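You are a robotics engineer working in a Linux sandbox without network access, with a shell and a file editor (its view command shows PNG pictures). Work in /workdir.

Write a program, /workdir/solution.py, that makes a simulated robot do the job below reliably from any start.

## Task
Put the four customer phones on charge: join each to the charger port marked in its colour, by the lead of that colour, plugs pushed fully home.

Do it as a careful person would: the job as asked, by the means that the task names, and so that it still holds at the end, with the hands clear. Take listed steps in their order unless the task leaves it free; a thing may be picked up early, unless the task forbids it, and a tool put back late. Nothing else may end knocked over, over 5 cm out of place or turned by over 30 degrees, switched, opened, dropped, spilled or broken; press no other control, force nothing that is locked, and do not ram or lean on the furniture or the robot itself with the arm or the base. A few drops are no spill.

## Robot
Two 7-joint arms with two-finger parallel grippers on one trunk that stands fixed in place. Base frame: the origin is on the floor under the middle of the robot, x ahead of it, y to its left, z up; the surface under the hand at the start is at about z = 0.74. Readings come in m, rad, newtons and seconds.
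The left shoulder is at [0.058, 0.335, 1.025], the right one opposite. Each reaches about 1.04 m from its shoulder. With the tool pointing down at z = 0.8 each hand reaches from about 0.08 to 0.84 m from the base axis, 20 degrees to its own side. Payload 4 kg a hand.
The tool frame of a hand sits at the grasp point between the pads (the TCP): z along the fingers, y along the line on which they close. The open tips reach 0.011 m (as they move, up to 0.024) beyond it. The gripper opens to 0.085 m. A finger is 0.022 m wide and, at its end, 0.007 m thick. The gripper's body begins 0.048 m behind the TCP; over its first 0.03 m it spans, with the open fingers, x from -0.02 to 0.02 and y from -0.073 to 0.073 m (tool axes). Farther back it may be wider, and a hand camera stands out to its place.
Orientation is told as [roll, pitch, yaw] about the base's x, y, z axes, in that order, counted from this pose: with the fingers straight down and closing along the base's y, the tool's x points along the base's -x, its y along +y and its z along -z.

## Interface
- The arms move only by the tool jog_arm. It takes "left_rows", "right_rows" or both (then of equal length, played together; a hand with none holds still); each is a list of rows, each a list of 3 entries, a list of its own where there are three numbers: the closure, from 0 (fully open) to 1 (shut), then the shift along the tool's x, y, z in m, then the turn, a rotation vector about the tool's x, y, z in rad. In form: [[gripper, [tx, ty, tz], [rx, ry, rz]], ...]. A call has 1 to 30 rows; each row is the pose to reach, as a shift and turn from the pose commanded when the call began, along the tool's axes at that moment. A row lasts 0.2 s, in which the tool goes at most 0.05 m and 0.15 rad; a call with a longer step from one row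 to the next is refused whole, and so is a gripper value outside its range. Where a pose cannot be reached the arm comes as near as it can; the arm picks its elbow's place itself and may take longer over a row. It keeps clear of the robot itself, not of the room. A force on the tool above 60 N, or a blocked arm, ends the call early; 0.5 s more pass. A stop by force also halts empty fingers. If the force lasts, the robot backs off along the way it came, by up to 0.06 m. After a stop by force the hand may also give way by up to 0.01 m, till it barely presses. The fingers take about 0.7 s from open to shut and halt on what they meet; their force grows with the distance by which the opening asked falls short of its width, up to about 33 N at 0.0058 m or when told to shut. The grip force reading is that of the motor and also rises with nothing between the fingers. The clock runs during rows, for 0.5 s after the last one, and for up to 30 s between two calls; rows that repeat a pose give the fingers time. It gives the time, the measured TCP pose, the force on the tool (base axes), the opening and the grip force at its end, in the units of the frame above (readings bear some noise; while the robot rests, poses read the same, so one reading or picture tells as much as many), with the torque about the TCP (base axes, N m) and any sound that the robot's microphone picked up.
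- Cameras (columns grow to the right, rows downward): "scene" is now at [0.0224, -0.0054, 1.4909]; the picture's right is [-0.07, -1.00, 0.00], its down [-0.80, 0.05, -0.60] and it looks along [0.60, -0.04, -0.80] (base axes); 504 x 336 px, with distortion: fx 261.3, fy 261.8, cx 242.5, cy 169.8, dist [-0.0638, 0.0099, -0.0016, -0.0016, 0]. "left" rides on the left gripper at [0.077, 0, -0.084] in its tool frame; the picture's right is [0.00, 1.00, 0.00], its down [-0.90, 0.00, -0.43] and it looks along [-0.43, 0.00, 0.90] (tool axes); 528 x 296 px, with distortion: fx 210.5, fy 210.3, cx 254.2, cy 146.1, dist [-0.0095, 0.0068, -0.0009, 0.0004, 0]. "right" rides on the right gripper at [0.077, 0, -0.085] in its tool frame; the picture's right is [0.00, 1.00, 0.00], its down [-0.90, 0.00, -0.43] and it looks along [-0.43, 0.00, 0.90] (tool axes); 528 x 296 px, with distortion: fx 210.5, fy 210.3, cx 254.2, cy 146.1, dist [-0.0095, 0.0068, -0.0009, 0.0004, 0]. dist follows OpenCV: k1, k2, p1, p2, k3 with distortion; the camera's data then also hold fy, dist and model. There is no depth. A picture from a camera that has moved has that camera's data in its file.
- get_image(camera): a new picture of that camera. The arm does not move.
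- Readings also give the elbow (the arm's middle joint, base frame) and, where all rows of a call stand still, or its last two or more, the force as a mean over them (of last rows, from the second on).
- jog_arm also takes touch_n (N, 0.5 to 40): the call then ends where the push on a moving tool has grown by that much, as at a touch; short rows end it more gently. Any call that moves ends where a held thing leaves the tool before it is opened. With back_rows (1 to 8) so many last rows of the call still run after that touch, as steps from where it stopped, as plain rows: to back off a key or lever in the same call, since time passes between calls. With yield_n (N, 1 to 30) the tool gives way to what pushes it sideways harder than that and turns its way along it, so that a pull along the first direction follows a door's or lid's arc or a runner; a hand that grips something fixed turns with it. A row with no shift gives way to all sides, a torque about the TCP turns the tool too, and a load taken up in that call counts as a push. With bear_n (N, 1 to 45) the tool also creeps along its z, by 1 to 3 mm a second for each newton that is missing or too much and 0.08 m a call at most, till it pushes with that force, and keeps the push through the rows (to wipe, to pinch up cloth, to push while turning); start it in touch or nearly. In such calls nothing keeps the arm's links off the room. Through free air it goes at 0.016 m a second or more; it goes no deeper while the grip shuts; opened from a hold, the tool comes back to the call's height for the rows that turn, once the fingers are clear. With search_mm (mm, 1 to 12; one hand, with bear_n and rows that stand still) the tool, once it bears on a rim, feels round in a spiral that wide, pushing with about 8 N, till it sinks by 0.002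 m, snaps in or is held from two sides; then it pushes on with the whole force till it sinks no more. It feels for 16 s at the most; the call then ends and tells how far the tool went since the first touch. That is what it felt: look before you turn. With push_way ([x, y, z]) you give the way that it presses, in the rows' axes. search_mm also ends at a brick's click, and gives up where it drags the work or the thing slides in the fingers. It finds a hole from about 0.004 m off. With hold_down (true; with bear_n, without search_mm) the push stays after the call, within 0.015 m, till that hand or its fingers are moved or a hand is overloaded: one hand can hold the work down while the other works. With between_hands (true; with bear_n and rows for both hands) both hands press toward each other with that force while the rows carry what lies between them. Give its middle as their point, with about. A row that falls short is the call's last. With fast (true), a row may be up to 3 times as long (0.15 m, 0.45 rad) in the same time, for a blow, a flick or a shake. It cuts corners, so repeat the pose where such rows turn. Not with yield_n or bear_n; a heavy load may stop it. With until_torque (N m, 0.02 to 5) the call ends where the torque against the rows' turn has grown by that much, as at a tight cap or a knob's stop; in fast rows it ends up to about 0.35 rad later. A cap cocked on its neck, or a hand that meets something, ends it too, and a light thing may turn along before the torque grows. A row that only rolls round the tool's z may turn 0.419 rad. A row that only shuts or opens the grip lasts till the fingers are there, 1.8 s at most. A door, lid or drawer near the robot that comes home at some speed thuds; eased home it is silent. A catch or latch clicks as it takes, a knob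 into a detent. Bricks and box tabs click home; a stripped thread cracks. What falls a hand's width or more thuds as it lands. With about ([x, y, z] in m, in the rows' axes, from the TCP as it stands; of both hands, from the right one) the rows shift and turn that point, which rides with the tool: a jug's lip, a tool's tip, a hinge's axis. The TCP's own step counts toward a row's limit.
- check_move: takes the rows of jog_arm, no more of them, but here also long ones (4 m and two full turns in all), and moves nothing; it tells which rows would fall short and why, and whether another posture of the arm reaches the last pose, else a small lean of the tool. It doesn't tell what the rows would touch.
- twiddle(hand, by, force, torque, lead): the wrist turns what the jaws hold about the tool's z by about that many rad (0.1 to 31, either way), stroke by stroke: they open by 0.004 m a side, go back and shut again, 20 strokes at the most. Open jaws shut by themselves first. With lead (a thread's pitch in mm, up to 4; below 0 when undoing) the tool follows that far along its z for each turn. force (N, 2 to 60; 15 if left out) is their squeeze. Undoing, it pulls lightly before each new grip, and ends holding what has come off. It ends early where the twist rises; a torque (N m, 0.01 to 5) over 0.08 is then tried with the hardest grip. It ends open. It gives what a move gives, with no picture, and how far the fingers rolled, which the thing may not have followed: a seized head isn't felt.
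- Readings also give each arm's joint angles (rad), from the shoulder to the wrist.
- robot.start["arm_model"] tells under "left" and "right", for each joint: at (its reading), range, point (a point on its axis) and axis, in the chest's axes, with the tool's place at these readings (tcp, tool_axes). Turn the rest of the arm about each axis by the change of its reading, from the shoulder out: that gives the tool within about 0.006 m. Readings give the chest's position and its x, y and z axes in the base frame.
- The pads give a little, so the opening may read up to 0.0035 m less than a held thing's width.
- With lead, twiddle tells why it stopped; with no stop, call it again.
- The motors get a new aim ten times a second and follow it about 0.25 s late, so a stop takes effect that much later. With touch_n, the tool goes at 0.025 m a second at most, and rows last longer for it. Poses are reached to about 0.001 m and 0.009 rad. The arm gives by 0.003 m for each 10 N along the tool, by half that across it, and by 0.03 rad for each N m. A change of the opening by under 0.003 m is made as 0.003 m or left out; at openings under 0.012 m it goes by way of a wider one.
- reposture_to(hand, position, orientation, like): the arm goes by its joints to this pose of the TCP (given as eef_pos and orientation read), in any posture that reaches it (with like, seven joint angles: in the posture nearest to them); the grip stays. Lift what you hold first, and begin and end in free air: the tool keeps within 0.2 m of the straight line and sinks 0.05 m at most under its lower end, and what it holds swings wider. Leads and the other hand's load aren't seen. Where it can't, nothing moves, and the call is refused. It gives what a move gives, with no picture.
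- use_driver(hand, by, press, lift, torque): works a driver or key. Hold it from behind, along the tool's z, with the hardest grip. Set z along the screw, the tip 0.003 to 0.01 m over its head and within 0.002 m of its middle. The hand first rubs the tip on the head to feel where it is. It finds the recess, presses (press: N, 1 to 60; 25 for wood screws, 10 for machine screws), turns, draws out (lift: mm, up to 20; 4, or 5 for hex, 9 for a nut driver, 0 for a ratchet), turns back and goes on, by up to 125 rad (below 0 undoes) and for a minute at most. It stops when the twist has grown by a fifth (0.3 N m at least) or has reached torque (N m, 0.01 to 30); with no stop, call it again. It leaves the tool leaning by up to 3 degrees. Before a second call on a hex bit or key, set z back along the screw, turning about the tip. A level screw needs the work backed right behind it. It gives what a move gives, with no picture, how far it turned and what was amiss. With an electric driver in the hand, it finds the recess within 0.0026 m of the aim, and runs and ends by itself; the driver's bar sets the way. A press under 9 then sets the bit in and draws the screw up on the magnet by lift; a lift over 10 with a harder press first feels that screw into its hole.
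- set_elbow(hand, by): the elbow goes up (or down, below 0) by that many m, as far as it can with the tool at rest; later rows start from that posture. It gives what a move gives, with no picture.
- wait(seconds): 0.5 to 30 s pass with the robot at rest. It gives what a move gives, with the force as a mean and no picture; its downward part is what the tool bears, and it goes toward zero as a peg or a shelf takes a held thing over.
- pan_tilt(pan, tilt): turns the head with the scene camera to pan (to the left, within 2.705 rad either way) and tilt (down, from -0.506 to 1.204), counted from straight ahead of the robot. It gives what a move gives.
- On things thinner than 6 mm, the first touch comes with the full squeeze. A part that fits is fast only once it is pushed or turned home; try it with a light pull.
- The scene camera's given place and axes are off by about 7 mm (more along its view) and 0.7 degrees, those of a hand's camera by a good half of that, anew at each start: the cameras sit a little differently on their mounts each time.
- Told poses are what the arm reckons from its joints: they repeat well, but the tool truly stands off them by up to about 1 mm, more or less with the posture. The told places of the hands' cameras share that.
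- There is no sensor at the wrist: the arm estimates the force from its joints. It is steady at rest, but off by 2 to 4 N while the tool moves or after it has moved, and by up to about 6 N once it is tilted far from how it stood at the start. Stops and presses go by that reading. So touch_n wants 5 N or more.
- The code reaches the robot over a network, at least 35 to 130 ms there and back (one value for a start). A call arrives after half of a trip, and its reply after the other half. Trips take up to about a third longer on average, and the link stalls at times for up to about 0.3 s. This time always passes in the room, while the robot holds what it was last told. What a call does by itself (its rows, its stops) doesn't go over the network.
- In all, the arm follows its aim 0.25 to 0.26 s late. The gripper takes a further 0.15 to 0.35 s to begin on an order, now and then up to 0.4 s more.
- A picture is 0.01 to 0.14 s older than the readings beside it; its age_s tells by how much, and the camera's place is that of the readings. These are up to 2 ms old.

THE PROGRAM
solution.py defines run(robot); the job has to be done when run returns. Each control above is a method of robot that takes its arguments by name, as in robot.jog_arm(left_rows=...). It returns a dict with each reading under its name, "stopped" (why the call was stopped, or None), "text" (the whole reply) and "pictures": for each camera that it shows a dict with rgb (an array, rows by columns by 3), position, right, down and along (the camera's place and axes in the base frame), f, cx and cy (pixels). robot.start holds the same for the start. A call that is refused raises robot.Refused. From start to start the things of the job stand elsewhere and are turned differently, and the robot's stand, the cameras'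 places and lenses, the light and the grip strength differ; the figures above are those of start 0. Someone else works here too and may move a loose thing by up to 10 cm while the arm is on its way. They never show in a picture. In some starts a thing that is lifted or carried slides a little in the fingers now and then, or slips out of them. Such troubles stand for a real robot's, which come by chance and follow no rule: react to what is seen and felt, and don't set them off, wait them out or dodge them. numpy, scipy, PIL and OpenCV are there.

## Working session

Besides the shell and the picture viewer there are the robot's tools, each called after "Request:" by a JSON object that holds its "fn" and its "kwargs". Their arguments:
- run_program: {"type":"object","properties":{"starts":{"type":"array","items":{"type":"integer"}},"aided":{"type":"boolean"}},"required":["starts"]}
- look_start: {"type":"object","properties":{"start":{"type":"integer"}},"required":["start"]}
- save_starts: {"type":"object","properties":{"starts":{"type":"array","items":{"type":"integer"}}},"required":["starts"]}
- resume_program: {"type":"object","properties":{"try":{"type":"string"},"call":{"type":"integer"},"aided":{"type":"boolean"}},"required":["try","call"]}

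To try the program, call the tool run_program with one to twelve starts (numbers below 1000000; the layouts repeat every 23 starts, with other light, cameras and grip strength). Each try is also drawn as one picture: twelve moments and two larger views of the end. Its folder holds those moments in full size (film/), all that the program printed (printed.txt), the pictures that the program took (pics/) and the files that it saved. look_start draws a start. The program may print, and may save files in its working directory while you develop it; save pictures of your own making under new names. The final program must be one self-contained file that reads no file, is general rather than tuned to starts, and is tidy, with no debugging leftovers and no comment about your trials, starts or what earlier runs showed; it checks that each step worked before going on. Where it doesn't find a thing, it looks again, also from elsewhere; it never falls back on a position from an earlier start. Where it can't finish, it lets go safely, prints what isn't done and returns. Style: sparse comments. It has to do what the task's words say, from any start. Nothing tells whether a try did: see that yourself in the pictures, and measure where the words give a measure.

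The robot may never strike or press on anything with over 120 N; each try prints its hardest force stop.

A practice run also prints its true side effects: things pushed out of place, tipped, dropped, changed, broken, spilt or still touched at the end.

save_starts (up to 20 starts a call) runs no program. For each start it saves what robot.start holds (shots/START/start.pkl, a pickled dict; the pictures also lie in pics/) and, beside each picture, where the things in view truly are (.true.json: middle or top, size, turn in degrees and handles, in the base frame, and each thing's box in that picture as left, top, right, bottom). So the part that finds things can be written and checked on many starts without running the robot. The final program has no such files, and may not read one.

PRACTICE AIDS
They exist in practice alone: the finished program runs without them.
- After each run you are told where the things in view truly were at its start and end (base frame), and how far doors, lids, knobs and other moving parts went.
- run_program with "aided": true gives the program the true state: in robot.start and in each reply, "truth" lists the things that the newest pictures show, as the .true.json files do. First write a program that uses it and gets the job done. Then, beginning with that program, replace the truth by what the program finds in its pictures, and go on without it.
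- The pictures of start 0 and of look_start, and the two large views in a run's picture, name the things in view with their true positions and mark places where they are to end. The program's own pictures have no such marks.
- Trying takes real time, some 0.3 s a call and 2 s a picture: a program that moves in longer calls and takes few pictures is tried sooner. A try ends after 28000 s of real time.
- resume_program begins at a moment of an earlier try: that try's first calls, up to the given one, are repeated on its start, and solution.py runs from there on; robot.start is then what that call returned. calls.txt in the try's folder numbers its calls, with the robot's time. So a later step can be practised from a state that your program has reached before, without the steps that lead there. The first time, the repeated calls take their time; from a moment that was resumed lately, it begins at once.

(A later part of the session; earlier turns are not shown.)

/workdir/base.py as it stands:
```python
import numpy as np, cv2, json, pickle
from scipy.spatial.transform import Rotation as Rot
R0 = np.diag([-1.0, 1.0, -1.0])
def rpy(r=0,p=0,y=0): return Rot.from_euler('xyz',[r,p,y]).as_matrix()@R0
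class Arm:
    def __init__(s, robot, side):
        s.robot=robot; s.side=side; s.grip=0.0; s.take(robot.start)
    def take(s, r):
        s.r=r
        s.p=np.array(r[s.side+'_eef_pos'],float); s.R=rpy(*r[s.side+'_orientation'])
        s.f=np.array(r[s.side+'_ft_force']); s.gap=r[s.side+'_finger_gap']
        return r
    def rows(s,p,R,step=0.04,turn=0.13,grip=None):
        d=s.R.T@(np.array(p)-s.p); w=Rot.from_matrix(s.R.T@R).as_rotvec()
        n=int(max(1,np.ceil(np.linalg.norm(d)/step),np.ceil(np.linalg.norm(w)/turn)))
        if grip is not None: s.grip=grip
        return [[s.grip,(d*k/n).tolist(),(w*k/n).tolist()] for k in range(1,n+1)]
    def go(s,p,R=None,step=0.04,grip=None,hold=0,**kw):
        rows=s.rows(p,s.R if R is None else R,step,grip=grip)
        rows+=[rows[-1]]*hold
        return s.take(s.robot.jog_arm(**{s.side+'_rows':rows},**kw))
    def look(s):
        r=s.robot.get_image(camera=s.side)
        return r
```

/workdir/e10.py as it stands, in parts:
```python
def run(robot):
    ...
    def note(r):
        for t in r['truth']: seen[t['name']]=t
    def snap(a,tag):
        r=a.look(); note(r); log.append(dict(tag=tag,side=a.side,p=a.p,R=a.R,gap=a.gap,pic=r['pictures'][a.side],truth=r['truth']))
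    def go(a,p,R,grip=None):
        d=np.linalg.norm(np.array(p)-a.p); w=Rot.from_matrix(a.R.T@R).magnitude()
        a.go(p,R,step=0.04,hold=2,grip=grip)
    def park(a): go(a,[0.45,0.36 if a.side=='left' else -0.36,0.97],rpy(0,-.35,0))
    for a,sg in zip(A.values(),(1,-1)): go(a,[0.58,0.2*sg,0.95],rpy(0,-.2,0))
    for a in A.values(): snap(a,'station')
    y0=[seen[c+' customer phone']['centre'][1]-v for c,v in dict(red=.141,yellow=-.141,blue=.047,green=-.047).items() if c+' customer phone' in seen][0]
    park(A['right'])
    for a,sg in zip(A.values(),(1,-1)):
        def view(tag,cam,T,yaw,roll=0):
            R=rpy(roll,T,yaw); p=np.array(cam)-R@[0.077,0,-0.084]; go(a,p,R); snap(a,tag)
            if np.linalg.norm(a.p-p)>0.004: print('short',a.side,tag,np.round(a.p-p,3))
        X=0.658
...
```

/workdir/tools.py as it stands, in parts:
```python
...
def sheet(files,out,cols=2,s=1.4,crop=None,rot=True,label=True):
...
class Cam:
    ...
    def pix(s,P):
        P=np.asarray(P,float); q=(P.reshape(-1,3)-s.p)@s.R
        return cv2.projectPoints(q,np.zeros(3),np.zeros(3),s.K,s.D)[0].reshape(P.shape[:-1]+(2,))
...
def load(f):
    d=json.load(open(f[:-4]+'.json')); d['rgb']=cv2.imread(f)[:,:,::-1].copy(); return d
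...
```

Request:
{"fn": "run_program", "kwargs": {"starts": [1,4], "aided": true}}

```text
start 1: the program ran to its end; ended at 70 s after 61 calls; force stops 0; side effects: none; picture: runs/017_start1/film.png
truly, at the start (base frame, m): green charging lead middle [0.507, 0.147, 0.742]; green wide plug middle [0.57, 0.216, 0.744], turned -58.0 degrees; green small plug middle [0.598, 0.172, 0.743], turned -58.0 degrees; red charging lead middle [0.468, 0.066, 0.742]; red wide plug middle [0.557, 0.091, 0.744], turned -91.0 degrees; red small plug middle [0.558, 0.039, 0.743], turned -91.0 degrees; yellow charging lead middle [0.462, -0.022, 0.742]; yellow wide plug middle [0.555, -0.012, 0.744], turned -100.0 degrees; yellow pin plug middle [0.549, -0.064, 0.744], turned -100.0 degrees; blue charging lead middle [0.448, -0.157, 0.742]; blue wide plug middle [0.542, -0.157, 0.744], turned -106.0 degrees; blue pin plug middle [0.531, -0.208, 0.744], turned -106.0 degrees; inner frame middle [0.485, 0.392, 0.759], turned -90.0 degrees; teal battery middle [0.569, 0.392, 0.758], turned -90.0 degrees; frame rest middle [0.569, 0.392, 0.75], turned -90.0 degrees; red customer phone middle [0.796, 0.141, 0.795], turned -90.0 degrees
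truly, at the end (base frame, m): green charging lead middle [0.507, 0.147, 0.742]; green wide plug middle [0.57, 0.216, 0.744], turned -58.0 degrees; green small plug middle [0.598, 0.172, 0.743], turned -58.0 degrees; red charging lead middle [0.468, 0.066, 0.742]; red wide plug middle [0.557, 0.091, 0.744], turned -91.0 degrees; red small plug middle [0.558, 0.039, 0.743], turned -91.0 degrees; yellow charging lead middle [0.462, -0.022, 0.742]; yellow wide plug middle [0.555, -0.012, 0.744], turned -100.0 degrees; yellow pin plug middle [0.549, -0.064, 0.744], turned -100.0 degrees; blue charging lead middle [0.448, -0.157, 0.742]; blue wide plug middle [0.542, -0.157, 0.744], turned -106.0 degrees; blue pin plug middle [0.531, -0.208, 0.744], turned -106.0 degrees; inner frame middle [0.485, 0.392, 0.759], turned -90.0 degrees; teal battery middle [0.569, 0.392, 0.758], turned -90.0 degrees; frame rest middle [0.569, 0.392, 0.75], turned -90.0 degrees; shield can middle [0.467, 0.546, 0.757], turned -90.0 degrees

start 4: the program ran to its end; ended at 70 s after 61 calls; force stops 0; side effects: none; picture: runs/017_start4/film.png
truly, at the start (base frame, m): green charging lead middle [0.596, 0.121, 0.742]; green wide plug middle [0.671, 0.178, 0.744], turned -69.0 degrees; green small plug middle [0.69, 0.129, 0.743], turned -69.0 degrees; red charging lead middle [0.539, -0.048, 0.742]; red wide plug middle [0.6, 0.022, 0.744], turned -57.0 degrees; red small plug middle [0.629, -0.021, 0.743], turned -57.0 degrees; yellow charging lead middle [0.498, -0.083, 0.743]; yellow wide plug middle [0.59, -0.068, 0.745], turned -98.0 degrees; yellow pin plug middle [0.587, -0.121, 0.744], turned -98.0 degrees; blue charging lead middle [0.531, -0.227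, 0.742]; blue wide plug middle [0.625, -0.221, 0.744], turned -102.0 degrees; blue pin plug middle [0.617, -0.272, 0.744], turned -102.0 degrees; inner frame middle [0.485, 0.342, 0.759], turned -90.0 degrees; teal battery middle [0.569, 0.342, 0.758], turned -90.0 degrees; frame rest middle [0.569, 0.342, 0.75], turned -90.0 degrees; rose gold cover middle [0.651, 0.342, 0.759], turned -90.0 degrees
truly, at the end (base frame, m): green charging lead middle [0.596, 0.121, 0.742]; green wide plug middle [0.671, 0.178, 0.744], turned -69.0 degrees; green small plug middle [0.69, 0.129, 0.743], turned -69.0 degrees; red charging lead middle [0.539, -0.048, 0.742]; red wide plug middle [0.6, 0.022, 0.744], turned -57.0 degrees; red small plug middle [0.629, -0.021, 0.743], turned -57.0 degrees; yellow charging lead middle [0.498, -0.083, 0.743]; yellow wide plug middle [0.59, -0.068, 0.745], turned -98.0 degrees; yellow pin plug middle [0.587, -0.121, 0.744], turned -98.0 degrees; blue charging lead middle [0.531, -0.227, 0.742]; blue wide plug middle [0.625, -0.221, 0.744], turned -102.0 degrees; blue pin plug middle [0.617, -0.272, 0.744], turned -102.0 degrees; inner frame middle [0.485, 0.342, 0.759], turned -90.0 degrees; teal battery middle [0.569, 0.342, 0.758], turned -90.0 degrees; shield can middle [0.467, 0.496, 0.757], turned -90.0 degrees; frame rest middle [0.569, 0.342, 0.75], turned -90.0 degrees
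```

```bash
cd /workdir; ls runs/017_start4; python -c "
from tools import *
fs=sorted(f for f in glob.glob('runs/017_start4/pics/*.png') if 'scene' not in f)[2:]
sheet(fs[:15],'v/a.png',cols=3,s=1.0)
"
```

```text
calls.txt
data.pkl
film
film.png
pics
printed.txt
solution.py
```

View /workdir/v/a.png

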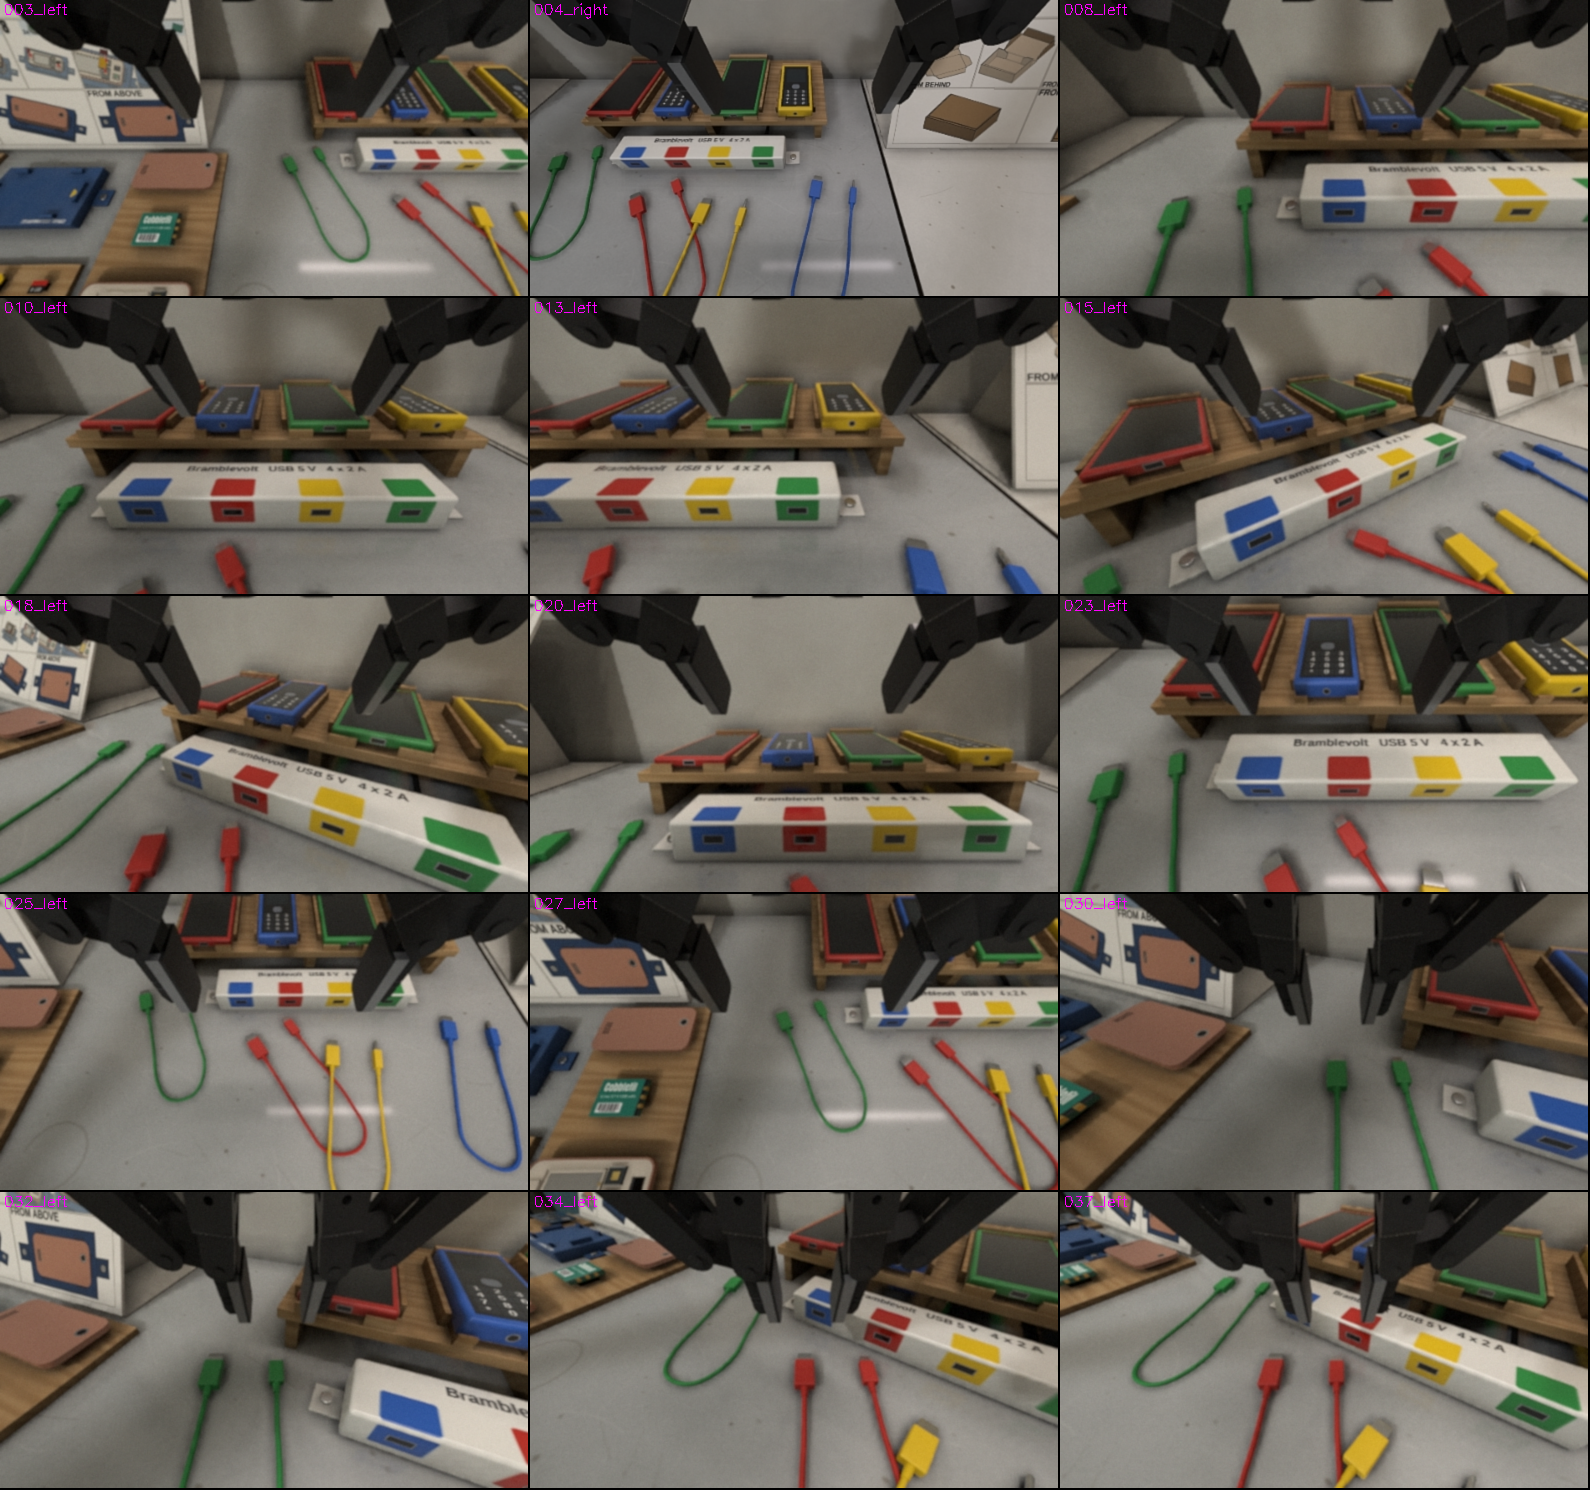

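```bash
cd /workdir; sed -i 's/go(a,\[0.58,0.2\*sg,0.95\],rpy(0,-.2,0))/go(a,[0.58,0.14*sg,0.94],rpy(0,-.3,0))/' e10.py; grep -n "0.14\*sg" e10.py; cat base.py e10.py > solution.py
```

```text
12:    for a,sg in zip(A.values(),(1,-1)): go(a,[0.58,0.14*sg,0.94],rpy(0,-.3,0))
```

Request:
{"fn": "run_program", "kwargs": {"starts": [5,7,8,10,12,14,15,16,19,21,22], "aided": true}}

```text
start 5: the program crashed; ended at 5 s after 4 calls; force stops 0; side effects: none; picture: runs/018_start5/film.png
truly, at the start (base frame, m): green charging lead middle [0.414, 0.038, 0.742]; green wide plug middle [0.505, 0.06, 0.744], turned -92.0 degrees; green small plug middle [0.503, 0.008, 0.743], turned -92.0 degrees; red charging lead middle [0.527, -0.053, 0.742]; red wide plug middle [0.596, 0.009, 0.744], turned -64.0 degrees; red small plug middle [0.62, -0.037, 0.743], turned -64.0 degrees; yellow charging lead middle [0.47, -0.109, 0.743]; yellow wide plug middle [0.563, -0.123, 0.745], turned -114.0 degrees; yellow pin plug middle [0.544, -0.171, 0.744], turned -115.0 degrees; blue charging lead middle [0.443, -0.226, 0.742]; blue wide plug middle [0.535, -0.211, 0.744], turned -97.0 degrees; blue pin plug middle [0.532, -0.263, 0.744], turned -97.0 degrees; inner frame middle [0.485, 0.292, 0.759], turned -90.0 degrees; yellow customer phone middle [0.783, -0.241, 0.798], turned -90.0 degrees; black charger middle [0.487, -0.646, 0.751], turned -96.0 degrees; teal battery middle [0.569, 0.292, 0.758], turned -90.0 degrees
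truly, at the end (base frame, m): green charging lead middle [0.414, 0.038, 0.742]; green wide plug middle [0.505, 0.06, 0.744], turned -92.0 degrees; green small plug middle [0.503, 0.008, 0.743], turned -92.0 degrees; red charging lead middle [0.527, -0.053, 0.742]; red wide plug middle [0.596, 0.009, 0.744], turned -64.0 degrees; red small plug middle [0.62, -0.037, 0.743], turned -64.0 degrees; yellow charging lead middle [0.47, -0.109, 0.743]; yellow wide plug middle [0.563, -0.123, 0.745], turned -114.0 degrees; yellow pin plug middle [0.544, -0.171, 0.744], turned -115.0 degrees; blue charging lead middle [0.443, -0.226, 0.742]; blue wide plug middle [0.535, -0.211, 0.744], turned -97.0 degrees; blue pin plug middle [0.532, -0.263, 0.744], turned -97.0 degrees; teal battery middle [0.569, 0.292, 0.758], turned -90.0 degrees; rose gold cover middle [0.651, 0.292, 0.759], turned -90.0 degrees; frame rest middle [0.569, 0.292, 0.75], turned -90.0 degrees; inner frame middle [0.485, 0.292, 0.759], turned -90.0 degrees
Traceback (most recent call last):
  File "solution.py", line 38, in run
    y0=[seen[c+' customer phone']['centre'][1]-v for c,v in dict(red=.141,yellow=-.141,blue=.047,green=-.047).items() if c+' customer phone' in seen][0]
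       ~~~~~~~~~~~~~~~~~~~~~~~~~~~~~~~~~~~~~~~~~~~~~~~~~~~~~~~~~~~~~~~~~~~~~~~~~~~~~~~~~~~~~~~~~~~~~~~~~~~~~~~~~~~~~~~~~~~~~~~~~~~~~~~~~~~~~~~~~~~~~~^^^
IndexError: list index out of range

start 7: the program ran to its end; ended at 67 s after 61 calls; force stops 0; side effects: none; picture: runs/018_start7/film.png
truly, at the start (base frame, m): green charging lead middle [0.517, 0.167, 0.742]; green wide plug middle [0.591, 0.224, 0.744], turned -69.0 degrees; green small plug middle [0.61, 0.175, 0.743], turned -69.0 degrees; red charging lead middle [0.471, 0.111, 0.743]; red wide plug middle [0.563, 0.131, 0.745], turned -92.0 degrees; red small plug middle [0.559, 0.08, 0.743], turned -94.0 degrees; yellow charging lead middle [0.501, 0.006, 0.742]; yellow wide plug middle [0.591, 0.032, 0.744], turned -90.0 degrees; yellow pin plug middle [0.594, -0.02, 0.744], turned -90.0 degrees; blue charging lead middle [0.537, -0.196, 0.742]; blue wide plug middle [0.607, -0.134, 0.744], turned -64.0 degrees; blue pin plug middle [0.633, -0.179, 0.744], turned -64.0 degrees; inner frame middle [0.485, 0.442, 0.759], turned -90.0 degrees; teal battery middle [0.569, 0.442, 0.758], turned -90.0 degrees; frame rest middle [0.569, 0.442, 0.75], turned -90.0 degrees; rose gold cover middle [0.651, 0.442, 0.759], turned -90.0 degrees
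truly, at the end (base frame, m): green charging lead middle [0.517, 0.167, 0.742]; green wide plug middle [0.591, 0.224, 0.744], turned -69.0 degrees; green small plug middle [0.61, 0.175, 0.743], turned -69.0 degrees; red charging lead middle [0.471, 0.111, 0.743]; red wide plug middle [0.563, 0.131, 0.745], turned -92.0 degrees; red small plug middle [0.559, 0.08, 0.743], turned -94.0 degrees; yellow charging lead middle [0.501, 0.006, 0.742]; yellow wide plug middle [0.591, 0.032, 0.744], turned -90.0 degrees; yellow pin plug middle [0.594, -0.02, 0.744], turned -90.0 degrees; blue charging lead middle [0.537, -0.196, 0.742]; blue wide plug middle [0.607, -0.134, 0.744], turned -64.0 degrees; blue pin plug middle [0.633, -0.179, 0.744], turned -64.0 degrees; inner frame middle [0.485, 0.442, 0.759], turned -90.0 degrees; teal battery middle [0.569, 0.442, 0.758], turned -90.0 degrees; black charger middle [0.487, -0.496, 0.751], turned -96.0 degrees; frame rest middle [0.569, 0.442, 0.75], turned -90.0 degrees

start 8: the program ran to its end; ended at 68 s after 61 calls; force stops 0; side effects: none; picture: runs/018_start8/film.png
truly, at the start (base frame, m): green charging lead middle [0.422, 0.069, 0.742]; green wide plug middle [0.506, 0.107, 0.745], turned -82.0 degrees; green small plug middle [0.515, 0.056, 0.743], turned -82.0 degrees; red charging lead middle [0.518, 0.102, 0.742]; red wide plug middle [0.609, 0.126, 0.744], turned -91.0 degrees; red small plug middle [0.608, 0.074, 0.743], turned -91.0 degrees; yellow charging lead middle [0.495, -0.058, 0.742]; yellow wide plug middle [0.573, -0.007, 0.744], turned -73.0 degrees; yellow pin plug middle [0.592, -0.056, 0.744], turned -73.0 degrees; blue charging lead middle [0.516, -0.251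, 0.742]; blue wide plug middle [0.575, -0.179, 0.744], turned -55.0 degrees; blue pin plug middle [0.608, -0.219, 0.744], turned -55.0 degrees; inner frame middle [0.485, 0.392, 0.759], turned -90.0 degrees; teal battery middle [0.569, 0.392, 0.758], turned -90.0 degrees; frame rest middle [0.569, 0.392, 0.75], turned -90.0 degrees; yellow customer phone middle [0.783, -0.141, 0.798], turned -90.0 degrees
truly, at the end (base frame, m): green charging lead middle [0.422, 0.069, 0.742]; green wide plug middle [0.506, 0.107, 0.745], turned -82.0 degrees; green small plug middle [0.515, 0.056, 0.743], turned -82.0 degrees; red charging lead middle [0.518, 0.102, 0.742]; red wide plug middle [0.609, 0.126, 0.744], turned -91.0 degrees; red small plug middle [0.608, 0.074, 0.743], turned -91.0 degrees; yellow charging lead middle [0.495, -0.058, 0.742]; yellow wide plug middle [0.573, -0.007, 0.744], turned -73.0 degrees; yellow pin plug middle [0.592, -0.056, 0.744], turned -73.0 degrees; blue charging lead middle [0.516, -0.251, 0.742]; blue wide plug middle [0.575, -0.179, 0.744], turned -55.0 degrees; blue pin plug middle [0.608, -0.219, 0.744], turned -55.0 degrees; inner frame middle [0.485, 0.392, 0.759], turned -90.0 degrees; teal battery middle [0.569, 0.392, 0.758], turned -90.0 degrees; frame rest middle [0.569, 0.392, 0.75], turned -90.0 degrees; shield can middle [0.467, 0.546, 0.757], turned -90.0 degrees

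start 10: the program ran to its end; ended at 69 s after 61 calls; force stops 0; side effects: none; picture: runs/018_start10/film.png
truly, at the start (base frame, m): green charging lead middle [0.437, 0.067, 0.742]; green wide plug middle [0.516, 0.116, 0.744], turned -75.0 degrees; green small plug middle [0.531, 0.066, 0.743], turned -75.0 degrees; red charging lead middle [0.513, 0.08, 0.743]; red wide plug middle [0.604, 0.112, 0.744], turned -96.0 degrees; red small plug middle [0.6, 0.06, 0.743], turned -96.0 degrees; yellow charging lead middle [0.51, -0.082, 0.742]; yellow wide plug middle [0.586, -0.028, 0.744], turned -71.0 degrees; yellow pin plug middle [0.606, -0.076, 0.744], turned -71.0 degrees; blue charging lead middle [0.519, -0.207, 0.742]; blue wide plug middle [0.593, -0.149, 0.744], turned -68.0 degrees; blue pin plug middle [0.616, -0.196, 0.744], turned -68.0 degrees; yellow customer phone middle [0.783, -0.141, 0.798], turned -90.0 degrees; black charger middle [0.487, -0.546, 0.751], turned -96.0 degrees; leaflet middle [0.794, -0.499, 0.873], turned -90.0 degrees; inner frame middle [0.485, 0.392, 0.759], turned -90.0 degrees
truly, at the end (base frame, m): green charging lead middle [0.437, 0.067, 0.742]; green wide plug middle [0.516, 0.116, 0.744], turned -75.0 degrees; green small plug middle [0.531, 0.066, 0.743], turned -75.0 degrees; red charging lead middle [0.513, 0.08, 0.743]; red wide plug middle [0.604, 0.112, 0.744], turned -96.0 degrees; red small plug middle [0.6, 0.06, 0.743], turned -96.0 degrees; yellow charging lead middle [0.51, -0.082, 0.742]; yellow wide plug middle [0.586, -0.028, 0.744], turned -71.0 degrees; yellow pin plug middle [0.606, -0.076, 0.744], turned -71.0 degrees; blue charging lead middle [0.519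, -0.207, 0.742]; blue wide plug middle [0.593, -0.149, 0.744], turned -68.0 degrees; blue pin plug middle [0.616, -0.196, 0.744], turned -68.0 degrees; inner frame middle [0.485, 0.392, 0.759], turned -90.0 degrees; teal battery middle [0.569, 0.392, 0.758], turned -90.0 degrees; frame rest middle [0.569, 0.392, 0.75], turned -90.0 degrees; shield can middle [0.467, 0.546, 0.757], turned -90.0 degrees

start 12: the program crashed; ended at 4 s after 4 calls; force stops 0; side effects: none; picture: runs/018_start12/film.png
truly, at the start (base frame, m): green charging lead middle [0.495, 0.024, 0.744]; green wide plug middle [0.572, 0.078, 0.744], turned -71.0 degrees; green small plug middle [0.587, 0.028, 0.743], turned -70.0 degrees; red charging lead middle [0.519, -0.037, 0.743]; red wide plug middle [0.612, -0.031, 0.744], turned -101.0 degrees; red small plug middle [0.602, -0.08, 0.743], turned -102.0 degrees; yellow charging lead middle [0.447, -0.115, 0.742]; yellow wide plug middle [0.538, -0.093, 0.744], turned -93.0 degrees; yellow pin plug middle [0.539, -0.145, 0.744], turned -93.0 degrees; blue charging lead middle [0.464, -0.242, 0.742]; blue wide plug middle [0.557, -0.234, 0.744], turned -101.0 degrees; blue pin plug middle [0.551, -0.286, 0.744], turned -101.0 degrees; inner frame middle [0.485, 0.292, 0.759], turned -90.0 degrees; teal battery middle [0.569, 0.292, 0.758], turned -90.0 degrees; frame rest middle [0.569, 0.292, 0.75], turned -90.0 degrees; rose gold cover middle [0.651, 0.292, 0.759], turned -90.0 degrees
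truly, at the end (base frame, m): green charging lead middle [0.495, 0.024, 0.744]; green wide plug middle [0.572, 0.078, 0.744], turned -71.0 degrees; green small plug middle [0.587, 0.028, 0.743], turned -70.0 degrees; red charging lead middle [0.519, -0.037, 0.743]; red wide plug middle [0.612, -0.031, 0.744], turned -101.0 degrees; red small plug middle [0.602, -0.08, 0.743], turned -102.0 degrees; yellow charging lead middle [0.447, -0.115, 0.742]; yellow wide plug middle [0.538, -0.093, 0.744], turned -93.0 degrees; yellow pin plug middle [0.539, -0.145, 0.744], turned -93.0 degrees; blue charging lead middle [0.464, -0.242, 0.742]; blue wide plug middle [0.557, -0.234, 0.744], turned -101.0 degrees; blue pin plug middle [0.551, -0.286, 0.744], turned -101.0 degrees; teal battery middle [0.569, 0.292, 0.758], turned -90.0 degrees; rose gold cover middle [0.651, 0.292, 0.759], turned -90.0 degrees; frame rest middle [0.569, 0.292, 0.75], turned -90.0 degrees; inner frame middle [0.485, 0.292, 0.759], turned -90.0 degrees
Traceback (most recent call last):
  File "solution.py", line 38, in run
    y0=[seen[c+' customer phone']['centre'][1]-v for c,v in dict(red=.141,yellow=-.141,blue=.047,green=-.047).items() if c+' customer phone' in seen][0]
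       ~~~~~~~~~~~~~~~~~~~~~~~~~~~~~~~~~~~~~~~~~~~~~~~~~~~~~~~~~~~~~~~~~~~~~~~~~~~~~~~~~~~~~~~~~~~~~~~~~~~~~~~~~~~~~~~~~~~~~~~~~~~~~~~~~~~~~~~~~~~~~~^^^
IndexError: list index out of range

start 14: the program ran to its end; ended at 70 s after 61 calls; force stops 0; side effects: none; picture: runs/018_start14/film.png
truly, at the start (base frame, m): green charging lead middle [0.454, 0.15, 0.742]; green wide plug middle [0.519, 0.218, 0.744], turned -60.0 degrees; green small plug middle [0.545, 0.173, 0.743], turned -60.0 degrees; red charging lead middle [0.514, 0.009, 0.742]; red wide plug middle [0.602, 0.041, 0.744], turned -86.0 degrees; red small plug middle [0.606, -0.011, 0.743], turned -86.0 degrees; yellow charging lead middle [0.444, 0.049, 0.743]; yellow wide plug middle [0.537, 0.055, 0.744], turned -102.0 degrees; yellow pin plug middle [0.53, 0.003, 0.745], turned -102.0 degrees; blue charging lead middle [0.522, -0.121, 0.742]; blue wide plug middle [0.599, -0.067, 0.744], turned -71.0 degrees; blue pin plug middle [0.619, -0.116, 0.744], turned -71.0 degrees; inner frame middle [0.485, 0.442, 0.759], turned -90.0 degrees; teal battery middle [0.569, 0.442, 0.758], turned -90.0 degrees; frame rest middle [0.569, 0.442, 0.75], turned -90.0 degrees; rose gold cover middle [0.651, 0.442, 0.759], turned -90.0 degrees
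truly, at the end (base frame, m): green charging lead middle [0.454, 0.15, 0.742]; green wide plug middle [0.519, 0.218, 0.744], turned -60.0 degrees; red charging lead middle [0.514, 0.009, 0.742]; red wide plug middle [0.602, 0.041, 0.744], turned -86.0 degrees; red small plug middle [0.606, -0.011, 0.743], turned -86.0 degrees; yellow charging lead middle [0.444, 0.049, 0.743]; yellow wide plug middle [0.537, 0.055, 0.744], turned -102.0 degrees; yellow pin plug middle [0.53, 0.003, 0.745], turned -102.0 degrees; blue charging lead middle [0.522, -0.121, 0.742]; blue wide plug middle [0.599, -0.067, 0.744], turned -71.0 degrees; blue pin plug middle [0.619, -0.116, 0.744], turned -71.0 degrees; inner frame middle [0.485, 0.442, 0.759], turned -90.0 degrees; teal battery middle [0.569, 0.442, 0.758], turned -90.0 degrees; black charger middle [0.487, -0.496, 0.751], turned -96.0 degrees; frame rest middle [0.569, 0.442, 0.75], turned -90.0 degrees; pink flip phone middle [0.356, -0.502, 0.749], turned -86.0 degrees

start 15: the program ran to its end; ended at 72 s after 61 calls; force stops 0; side effects: none; picture: runs/018_start15/film.png
truly, at the start (base frame, m): green charging lead middle [0.419, 0.116, 0.742]; green wide plug middle [0.5, 0.161, 0.744], turned -77.0 degrees; green small plug middle [0.513, 0.11, 0.743], turned -77.0 degrees; red charging lead middle [0.52, 0.085, 0.742]; red wide plug middle [0.615, 0.109, 0.744], turned -110.0 degrees; red small plug middle [0.598, 0.06, 0.743], turned -110.0 degrees; yellow charging lead middle [0.5, -0.074, 0.742]; yellow wide plug middle [0.581, -0.028, 0.744], turned -76.0 degrees; yellow pin plug middle [0.597, -0.078, 0.744], turned -76.0 degrees; blue charging lead middle [0.449, -0.136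, 0.742]; blue wide plug middle [0.542, -0.124, 0.744], turned -98.0 degrees; blue pin plug middle [0.537, -0.176, 0.744], turned -98.0 degrees; inner frame middle [0.485, 0.392, 0.759], turned -90.0 degrees; teal battery middle [0.569, 0.392, 0.758], turned -90.0 degrees; frame rest middle [0.569, 0.392, 0.75], turned -90.0 degrees; rose gold cover middle [0.651, 0.392, 0.759], turned -90.0 degrees
truly, at the end (base frame, m): green charging lead middle [0.419, 0.116, 0.742]; green wide plug middle [0.5, 0.161, 0.744], turned -77.0 degrees; green small plug middle [0.513, 0.11, 0.743], turned -77.0 degrees; red charging lead middle [0.52, 0.085, 0.742]; red wide plug middle [0.615, 0.109, 0.744], turned -110.0 degrees; red small plug middle [0.598, 0.06, 0.743], turned -110.0 degrees; yellow charging lead middle [0.5, -0.074, 0.742]; yellow wide plug middle [0.581, -0.028, 0.744], turned -76.0 degrees; yellow pin plug middle [0.597, -0.078, 0.744], turned -76.0 degrees; blue charging lead middle [0.449, -0.136, 0.742]; blue wide plug middle [0.542, -0.124, 0.744], turned -98.0 degrees; blue pin plug middle [0.537, -0.176, 0.744], turned -98.0 degrees; inner frame middle [0.485, 0.392, 0.759], turned -90.0 degrees; teal battery middle [0.569, 0.392, 0.758], turned -90.0 degrees; frame rest middle [0.569, 0.392, 0.75], turned -90.0 degrees; shield can middle [0.467, 0.546, 0.757], turned -90.0 degrees

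start 16: the program ran to its end; ended at 67 s after 61 calls; force stops 0; side effects: none; picture: runs/018_start16/film.png
truly, at the start (base frame, m): green charging lead middle [0.526, 0.18, 0.742]; green wide plug middle [0.596, 0.242, 0.744], turned -65.0 degrees; green small plug middle [0.619, 0.195, 0.743], turned -65.0 degrees; red charging lead middle [0.458, 0.011, 0.742]; red wide plug middle [0.532, 0.068, 0.744], turned -69.0 degrees; red small plug middle [0.552, 0.02, 0.743], turned -69.0 degrees; yellow charging lead middle [0.475, -0.081, 0.744]; yellow wide plug middle [0.564, -0.047, 0.744], turned -84.0 degrees; yellow pin plug middle [0.57, -0.1, 0.745], turned -86.0 degrees; blue charging lead middle [0.516, -0.133, 0.742]; blue wide plug middle [0.609, -0.135, 0.744], turned -108.0 degrees; blue pin plug middle [0.599, -0.187, 0.744], turned -108.0 degrees; inner frame middle [0.485, 0.392, 0.759], turned -90.0 degrees; teal battery middle [0.569, 0.392, 0.758], turned -90.0 degrees; frame rest middle [0.569, 0.392, 0.75], turned -90.0 degrees; rose gold cover middle [0.651, 0.392, 0.759], turned -90.0 degrees
truly, at the end (base frame, m): green charging lead middle [0.526, 0.18, 0.742]; green wide plug middle [0.596, 0.242, 0.744], turned -65.0 degrees; green small plug middle [0.619, 0.195, 0.743], turned -65.0 degrees; red charging lead middle [0.458, 0.011, 0.742]; red wide plug middle [0.532, 0.068, 0.744], turned -69.0 degrees; red small plug middle [0.552, 0.02, 0.743], turned -69.0 degrees; yellow charging lead middle [0.475, -0.081, 0.744]; yellow wide plug middle [0.564, -0.047, 0.744], turned -84.0 degrees; yellow pin plug middle [0.57, -0.1, 0.745], turned -86.0 degrees; blue charging lead middle [0.516, -0.133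, 0.742]; blue wide plug middle [0.609, -0.135, 0.744], turned -108.0 degrees; blue pin plug middle [0.599, -0.187, 0.744], turned -108.0 degrees; inner frame middle [0.485, 0.392, 0.759], turned -90.0 degrees; teal battery middle [0.569, 0.392, 0.758], turned -90.0 degrees; frame rest middle [0.569, 0.392, 0.75], turned -90.0 degrees; shield can middle [0.467, 0.546, 0.757], turned -90.0 degrees

start 19: the program ran to its end; ended at 68 s after 61 calls; force stops 0; side effects: none; picture: runs/018_start19/film.png
truly, at the start (base frame, m): green charging lead middle [0.511, 0.21, 0.742]; green wide plug middle [0.599, 0.18, 0.744], turned -125.0 degrees; green small plug middle [0.57, 0.137, 0.743], turned -125.0 degrees; red charging lead middle [0.508, -0.02, 0.743]; red wide plug middle [0.58, 0.041, 0.744], turned -65.0 degrees; red small plug middle [0.6, -0.007, 0.743], turned -66.0 degrees; yellow charging lead middle [0.485, -0.02, 0.744]; yellow wide plug middle [0.573, -0.054, 0.745], turned -126.0 degrees; yellow pin plug middle [0.544, -0.097, 0.745], turned -126.0 degrees; blue charging lead middle [0.561, -0.234, 0.742]; blue wide plug middle [0.648, -0.198, 0.744], turned -83.0 degrees; blue pin plug middle [0.657, -0.249, 0.744], turned -83.0 degrees; yellow customer phone middle [0.783, -0.141, 0.798], turned -90.0 degrees; inner frame middle [0.485, 0.392, 0.759], turned -90.0 degrees; teal battery middle [0.569, 0.392, 0.758], turned -90.0 degrees; red customer phone middle [0.796, 0.141, 0.795], turned -90.0 degrees
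truly, at the end (base frame, m): green charging lead middle [0.511, 0.21, 0.742]; green wide plug middle [0.599, 0.18, 0.744], turned -125.0 degrees; green small plug middle [0.57, 0.137, 0.743], turned -125.0 degrees; red charging lead middle [0.508, -0.02, 0.743]; red wide plug middle [0.58, 0.041, 0.744], turned -65.0 degrees; red small plug middle [0.6, -0.007, 0.743], turned -66.0 degrees; yellow charging lead middle [0.485, -0.02, 0.744]; yellow wide plug middle [0.573, -0.054, 0.745], turned -126.0 degrees; yellow pin plug middle [0.544, -0.097, 0.745], turned -126.0 degrees; blue charging lead middle [0.561, -0.234, 0.742]; blue wide plug middle [0.648, -0.198, 0.744], turned -83.0 degrees; blue pin plug middle [0.657, -0.249, 0.744], turned -83.0 degrees; inner frame middle [0.485, 0.392, 0.759], turned -90.0 degrees; teal battery middle [0.569, 0.392, 0.758], turned -90.0 degrees; frame rest middle [0.569, 0.392, 0.75], turned -90.0 degrees; shield can middle [0.467, 0.546, 0.757], turned -90.0 degrees

start 21: the program ran to its end; ended at 68 s after 61 calls; force stops 0; side effects: none; picture: runs/018_start21/film.png
truly, at the start (base frame, m): green charging lead middle [0.463, 0.133, 0.742]; green wide plug middle [0.545, 0.177, 0.744], turned -78.0 degrees; green small plug middle [0.557, 0.126, 0.743], turned -78.0 degrees; red charging lead middle [0.457, 0.056, 0.743]; red wide plug middle [0.544, 0.089, 0.744], turned -81.0 degrees; red small plug middle [0.549, 0.041, 0.744], turned -85.0 degrees; yellow charging lead middle [0.51, -0.001, 0.742]; yellow wide plug middle [0.603, -0.013, 0.744], turned -114.0 degrees; yellow pin plug middle [0.585, -0.062, 0.744], turned -113.0 degrees; blue charging lead middle [0.498, -0.128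, 0.742]; blue wide plug middle [0.59, -0.146, 0.744], turned -117.0 degrees; blue pin plug middle [0.569, -0.194, 0.744], turned -117.0 degrees; inner frame middle [0.485, 0.392, 0.759], turned -90.0 degrees; teal battery middle [0.569, 0.392, 0.758], turned -90.0 degrees; frame rest middle [0.569, 0.392, 0.75], turned -90.0 degrees
truly, at the end (base frame, m): green charging lead middle [0.463, 0.133, 0.742]; green wide plug middle [0.545, 0.177, 0.744], turned -78.0 degrees; green small plug middle [0.557, 0.126, 0.743], turned -78.0 degrees; red charging lead middle [0.457, 0.056, 0.743]; red wide plug middle [0.544, 0.089, 0.744], turned -81.0 degrees; red small plug middle [0.549, 0.041, 0.744], turned -85.0 degrees; yellow charging lead middle [0.51, -0.001, 0.742]; yellow wide plug middle [0.603, -0.013, 0.744], turned -114.0 degrees; yellow pin plug middle [0.585, -0.062, 0.744], turned -113.0 degrees; blue charging lead middle [0.498, -0.128, 0.742]; blue wide plug middle [0.59, -0.146, 0.744], turned -117.0 degrees; blue pin plug middle [0.569, -0.194, 0.744], turned -117.0 degrees; inner frame middle [0.485, 0.392, 0.759], turned -90.0 degrees; teal battery middle [0.569, 0.392, 0.758], turned -90.0 degrees; frame rest middle [0.569, 0.392, 0.75], turned -90.0 degrees; shield can middle [0.467, 0.546, 0.757], turned -90.0 degrees

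start 22: the program crashed; ended at 4 s after 4 calls; force stops 0; side effects: none; picture: runs/018_start22/film.png
truly, at the start (base frame, m): green charging lead middle [0.496, 0.133, 0.742]; green wide plug middle [0.589, 0.139, 0.744], turned -103.0 degrees; green small plug middle [0.578, 0.088, 0.743], turned -103.0 degrees; red charging lead middle [0.463, -0.022, 0.742]; red wide plug middle [0.556, -0.025, 0.744], turned -108.0 degrees; red small plug middle [0.541, -0.075, 0.743], turned -108.0 degrees; yellow charging lead middle [0.472, -0.163, 0.743]; yellow wide plug middle [0.558, -0.117, 0.744], turned -76.0 degrees; yellow pin plug middle [0.564, -0.168, 0.744], turned -74.0 degrees; blue charging lead middle [0.502, -0.228, 0.743]; blue wide plug middle [0.594, -0.244, 0.744], turned -115.0 degrees; blue pin plug middle [0.575, -0.292, 0.744], turned -116.0 degrees; inner frame middle [0.485, 0.292, 0.759], turned -90.0 degrees; teal battery middle [0.569, 0.292, 0.758], turned -90.0 degrees; frame rest middle [0.569, 0.292, 0.75], turned -90.0 degrees; rose gold cover middle [0.651, 0.292, 0.759], turned -90.0 degrees
truly, at the end (base frame, m): green charging lead middle [0.496, 0.133, 0.742]; green wide plug middle [0.589, 0.139, 0.744], turned -103.0 degrees; green small plug middle [0.578, 0.088, 0.743], turned -103.0 degrees; red charging lead middle [0.463, -0.022, 0.742]; red wide plug middle [0.556, -0.025, 0.744], turned -108.0 degrees; red small plug middle [0.541, -0.075, 0.743], turned -108.0 degrees; yellow charging lead middle [0.472, -0.163, 0.743]; yellow wide plug middle [0.558, -0.117, 0.744], turned -76.0 degrees; yellow pin plug middle [0.564, -0.168, 0.744], turned -74.0 degrees; blue charging lead middle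 [0.502, -0.228, 0.743]; blue wide plug middle [0.594, -0.244, 0.744], turned -115.0 degrees; blue pin plug middle [0.575, -0.292, 0.744], turned -116.0 degrees; teal battery middle [0.569, 0.292, 0.758], turned -90.0 degrees; rose gold cover middle [0.651, 0.292, 0.759], turned -90.0 degrees; frame rest middle [0.569, 0.292, 0.75], turned -90.0 degrees; inner frame middle [0.485, 0.292, 0.759], turned -90.0 degrees
Traceback (most recent call last):
  File "solution.py", line 38, in run
    y0=[seen[c+' customer phone']['centre'][1]-v for c,v in dict(red=.141,yellow=-.141,blue=.047,green=-.047).items() if c+' customer phone' in seen][0]
       ~~~~~~~~~~~~~~~~~~~~~~~~~~~~~~~~~~~~~~~~~~~~~~~~~~~~~~~~~~~~~~~~~~~~~~~~~~~~~~~~~~~~~~~~~~~~~~~~~~~~~~~~~~~~~~~~~~~~~~~~~~~~~~~~~~~~~~~~~~~~~~^^^
IndexError: list index out of range
```

```bash
cd /workdir; cat >> tools.py <<'EOF'
def datasets():
    out={}
    for f in sorted(glob.glob('runs/01[78]_start*/data.pkl')):
        out[int(f.split('start')[1].split('/')[0])]=pickle.load(open(f,'rb'))
    return out
EOF
cat > t1.py <<'EOF'
from tools import *
np.set_printoptions(precision=2,suppress=True,linewidth=200)
def wb(rgb):
    f=rgb.astype(np.float32); mx=f.max(2); mn=f.min(2)
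    g=np.ones(3)
    for lim in (.35,.15,.1):
        h=f*g; mx=h.max(2); m=(mx>60)&(f.max(2)<245)&((mx-h.min(2))<lim*mx)
        med=np.median(f[m]/f[m].mean(1,keepdims=True),0); g=1/med
    return f*g.astype(np.float32),g
D=datasets()
for s,d in D.items():
    for e in d['log']:
        if e['tag']!='c1': continue
        f,g=wb(e['pic']['rgb']); hsv=cv2.cvtColor(f/255,cv2.COLOR_RGB2HSV); c=Cam(e['pic']); y0=d['y0']
        out=[]
        for y in (.0313,-.0313,-.094,.094):
            for P in ([.669,y+y0,.775],[.658,y+y0+.011,.762]):
                u,v=c.pix(np.array(P)).astype(int); pt=hsv[v-3:v+4,u-3:u+4].reshape(-1,3); pt=pt[np.argsort(-pt[:,1])[:12]]
                h=np.median((pt[:,0]+60)%360-60); out.append('%4d %.2f %.2f'%(h,np.median(pt[:,1]),np.median(pt[:,2])))
        u,v=c.pix(np.array([.74,y0-.098,.79])).astype(int); w=np.median(hsv[v-1:v+2,u-1:u+2].reshape(-1,3),0)
        print('%2d'%s,e['side'][0],g,'|'.join(out),'wood',w)
EOF
python t1.py
```

```text
 1 l [0.93 0.98 1.11]    4 0.76 0.60|   6 0.73 0.30|  47 0.86 0.75|  48 0.80 0.50| 132 0.61 0.52| 133 0.52 0.34| 221 0.71 0.60| 222 0.60 0.32 wood [30.4   0.41  0.46]
 1 r [0.92 0.98 1.12]    3 0.76 0.53|   4 0.73 0.25|  48 0.85 0.66|  48 0.80 0.38| 132 0.61 0.45| 128 0.41 0.30| 221 0.71 0.52| 221 0.61 0.27 wood [30.65  0.42  0.41]
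 4 l [0.96 0.99 1.06]    3 0.72 0.53|   2 0.72 0.39|  47 0.81 0.69|  48 0.80 0.50| 131 0.58 0.44| 132 0.40 0.33| 222 0.67 0.48| 221 0.63 0.29 wood [28.59  0.43  0.34]
 4 r [0.98 1.   1.03]    3 0.75 0.58|   2 0.72 0.41|  48 0.83 0.67|  47 0.81 0.51| 132 0.60 0.44| 134 0.54 0.32| 220 0.71 0.56| 221 0.69 0.43 wood [30.08  0.41  0.33]
10 l [0.95 0.98 1.07]    3 0.74 0.74|   7 0.41 0.41|  50 0.77 0.89|  48 0.76 0.63| 131 0.58 0.67| 131 0.48 0.44| 219 0.68 0.73|  42 0.06 0.50 wood [32.4   0.41  0.55]
10 r [0.97 0.98 1.06]    3 0.74 0.65|   4 0.68 0.34|  48 0.83 0.82|  47 0.78 0.55| 132 0.60 0.57| 132 0.49 0.37| 220 0.71 0.66| 221 0.58 0.36 wood [29.71  0.41  0.44]
14 l [1.01 0.99 1.01]    3 0.72 0.56|   2 0.72 0.36|  47 0.78 0.65|  46 0.76 0.47| 133 0.60 0.51| 135 0.57 0.39| 220 0.69 0.63| 220 0.68 0.48 wood [28.81  0.38  0.36]
14 r [0.99 0.99 1.02]    2 0.72 0.48|   3 0.73 0.28|  46 0.78 0.53|  47 0.80 0.34| 133 0.57 0.38| 134 0.53 0.27| 221 0.71 0.56| 221 0.70 0.43 wood [28.78  0.4   0.32]
15 l [1.02 1.   0.97]    2 0.72 0.78|   2 0.67 0.38|  49 0.78 1.00|  48 0.75 0.64| 133 0.57 0.70| 134 0.49 0.45| 219 0.69 0.75| 221 0.58 0.40 wood [28.79  0.56  0.24]
15 r [1.03 0.99 0.98]    3 0.75 0.71|   2 0.65 0.41|  47 0.83 0.84|  48 0.74 0.52| 133 0.61 0.57| 134 0.47 0.35| 219 0.71 0.63| 221 0.56 0.33 wood [30.1   0.39  0.54]
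16 l [0.96 0.99 1.07]    3 0.73 0.67|   3 0.69 0.36|  48 0.83 0.86|  49 0.79 0.61| 131 0.58 0.62| 132 0.49 0.42| 220 0.69 0.66| 221 0.60 0.35 wood [29.43  0.38  0.44]
16 r [0.94 0.98 1.09]    3 0.72 0.77|   4 0.69 0.39|  50 0.81 0.94|  47 0.77 0.64| 132 0.59 0.72| 133 0.49 0.48| 221 0.69 0.78| 221 0.59 0.43 wood [30.18  0.39  0.53]
19 l [0.97 0.99 1.03]    3 0.76 0.62|   2 0.66 0.29|  47 0.85 0.79|  48 0.78 0.47| 132 0.61 0.53| 133 0.49 0.33| 220 0.71 0.58| 221 0.58 0.30 wood [29.74  0.42  0.47]
19 r [0.99 0.98 1.02]    2 0.74 0.53|   2 0.69 0.29|  47 0.76 0.69|  49 0.15 0.42| 124 0.24 0.54|  26 0.03 0.69| 221 0.69 0.48| 221 0.61 0.27 wood [84.38  0.43  0.26]
21 l [0.95 1.   1.06]    2 0.70 0.65|   4 0.71 0.40|  48 0.80 0.83|  49 0.77 0.62| 132 0.57 0.63| 133 0.53 0.46| 220 0.66 0.68| 220 0.61 0.40 wood [30.23  0.4   0.48]
21 r [0.97 0.99 1.04]    2 0.73 0.72|   2 0.61 0.47|  48 0.82 0.82|  48 0.76 0.61| 132 0.59 0.57| 133 0.53 0.40| 221 0.67 0.62|  49 0.05 0.47 wood [29.08  0.41  0.49]
 7 l [0.95 0.98 1.08]    4 0.72 0.52|   3 0.72 0.33|  48 0.83 0.70|  48 0.81 0.54| 131 0.59 0.49| 133 0.54 0.35| 222 0.67 0.53| 223 0.62 0.32 wood [31.9   0.4   0.36]
 7 r [0.97 0.97 1.07]    3 0.71 0.60|   3 0.69 0.35|  48 0.82 0.78|  46 0.69 0.60| 132 0.58 0.53| 140 0.30 0.39| 221 0.67 0.58| 220 0.60 0.33 wood [31.32  0.39  0.37]
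 8 l [0.99 0.98 1.03]    3 0.72 0.60|   2 0.68 0.37|  49 0.81 0.80|  48 0.79 0.61| 133 0.59 0.57| 134 0.55 0.41| 220 0.68 0.61| 221 0.62 0.35 wood [31.91  0.42  0.46]
 8 r [1.02 0.97 1.01]    2 0.73 0.75|   2 0.71 0.54|  47 0.81 0.89|  48 0.78 0.67| 132 0.58 0.60| 134 0.53 0.44| 220 0.68 0.67| 220 0.66 0.40 wood [31.32  0.4   0.48]
```

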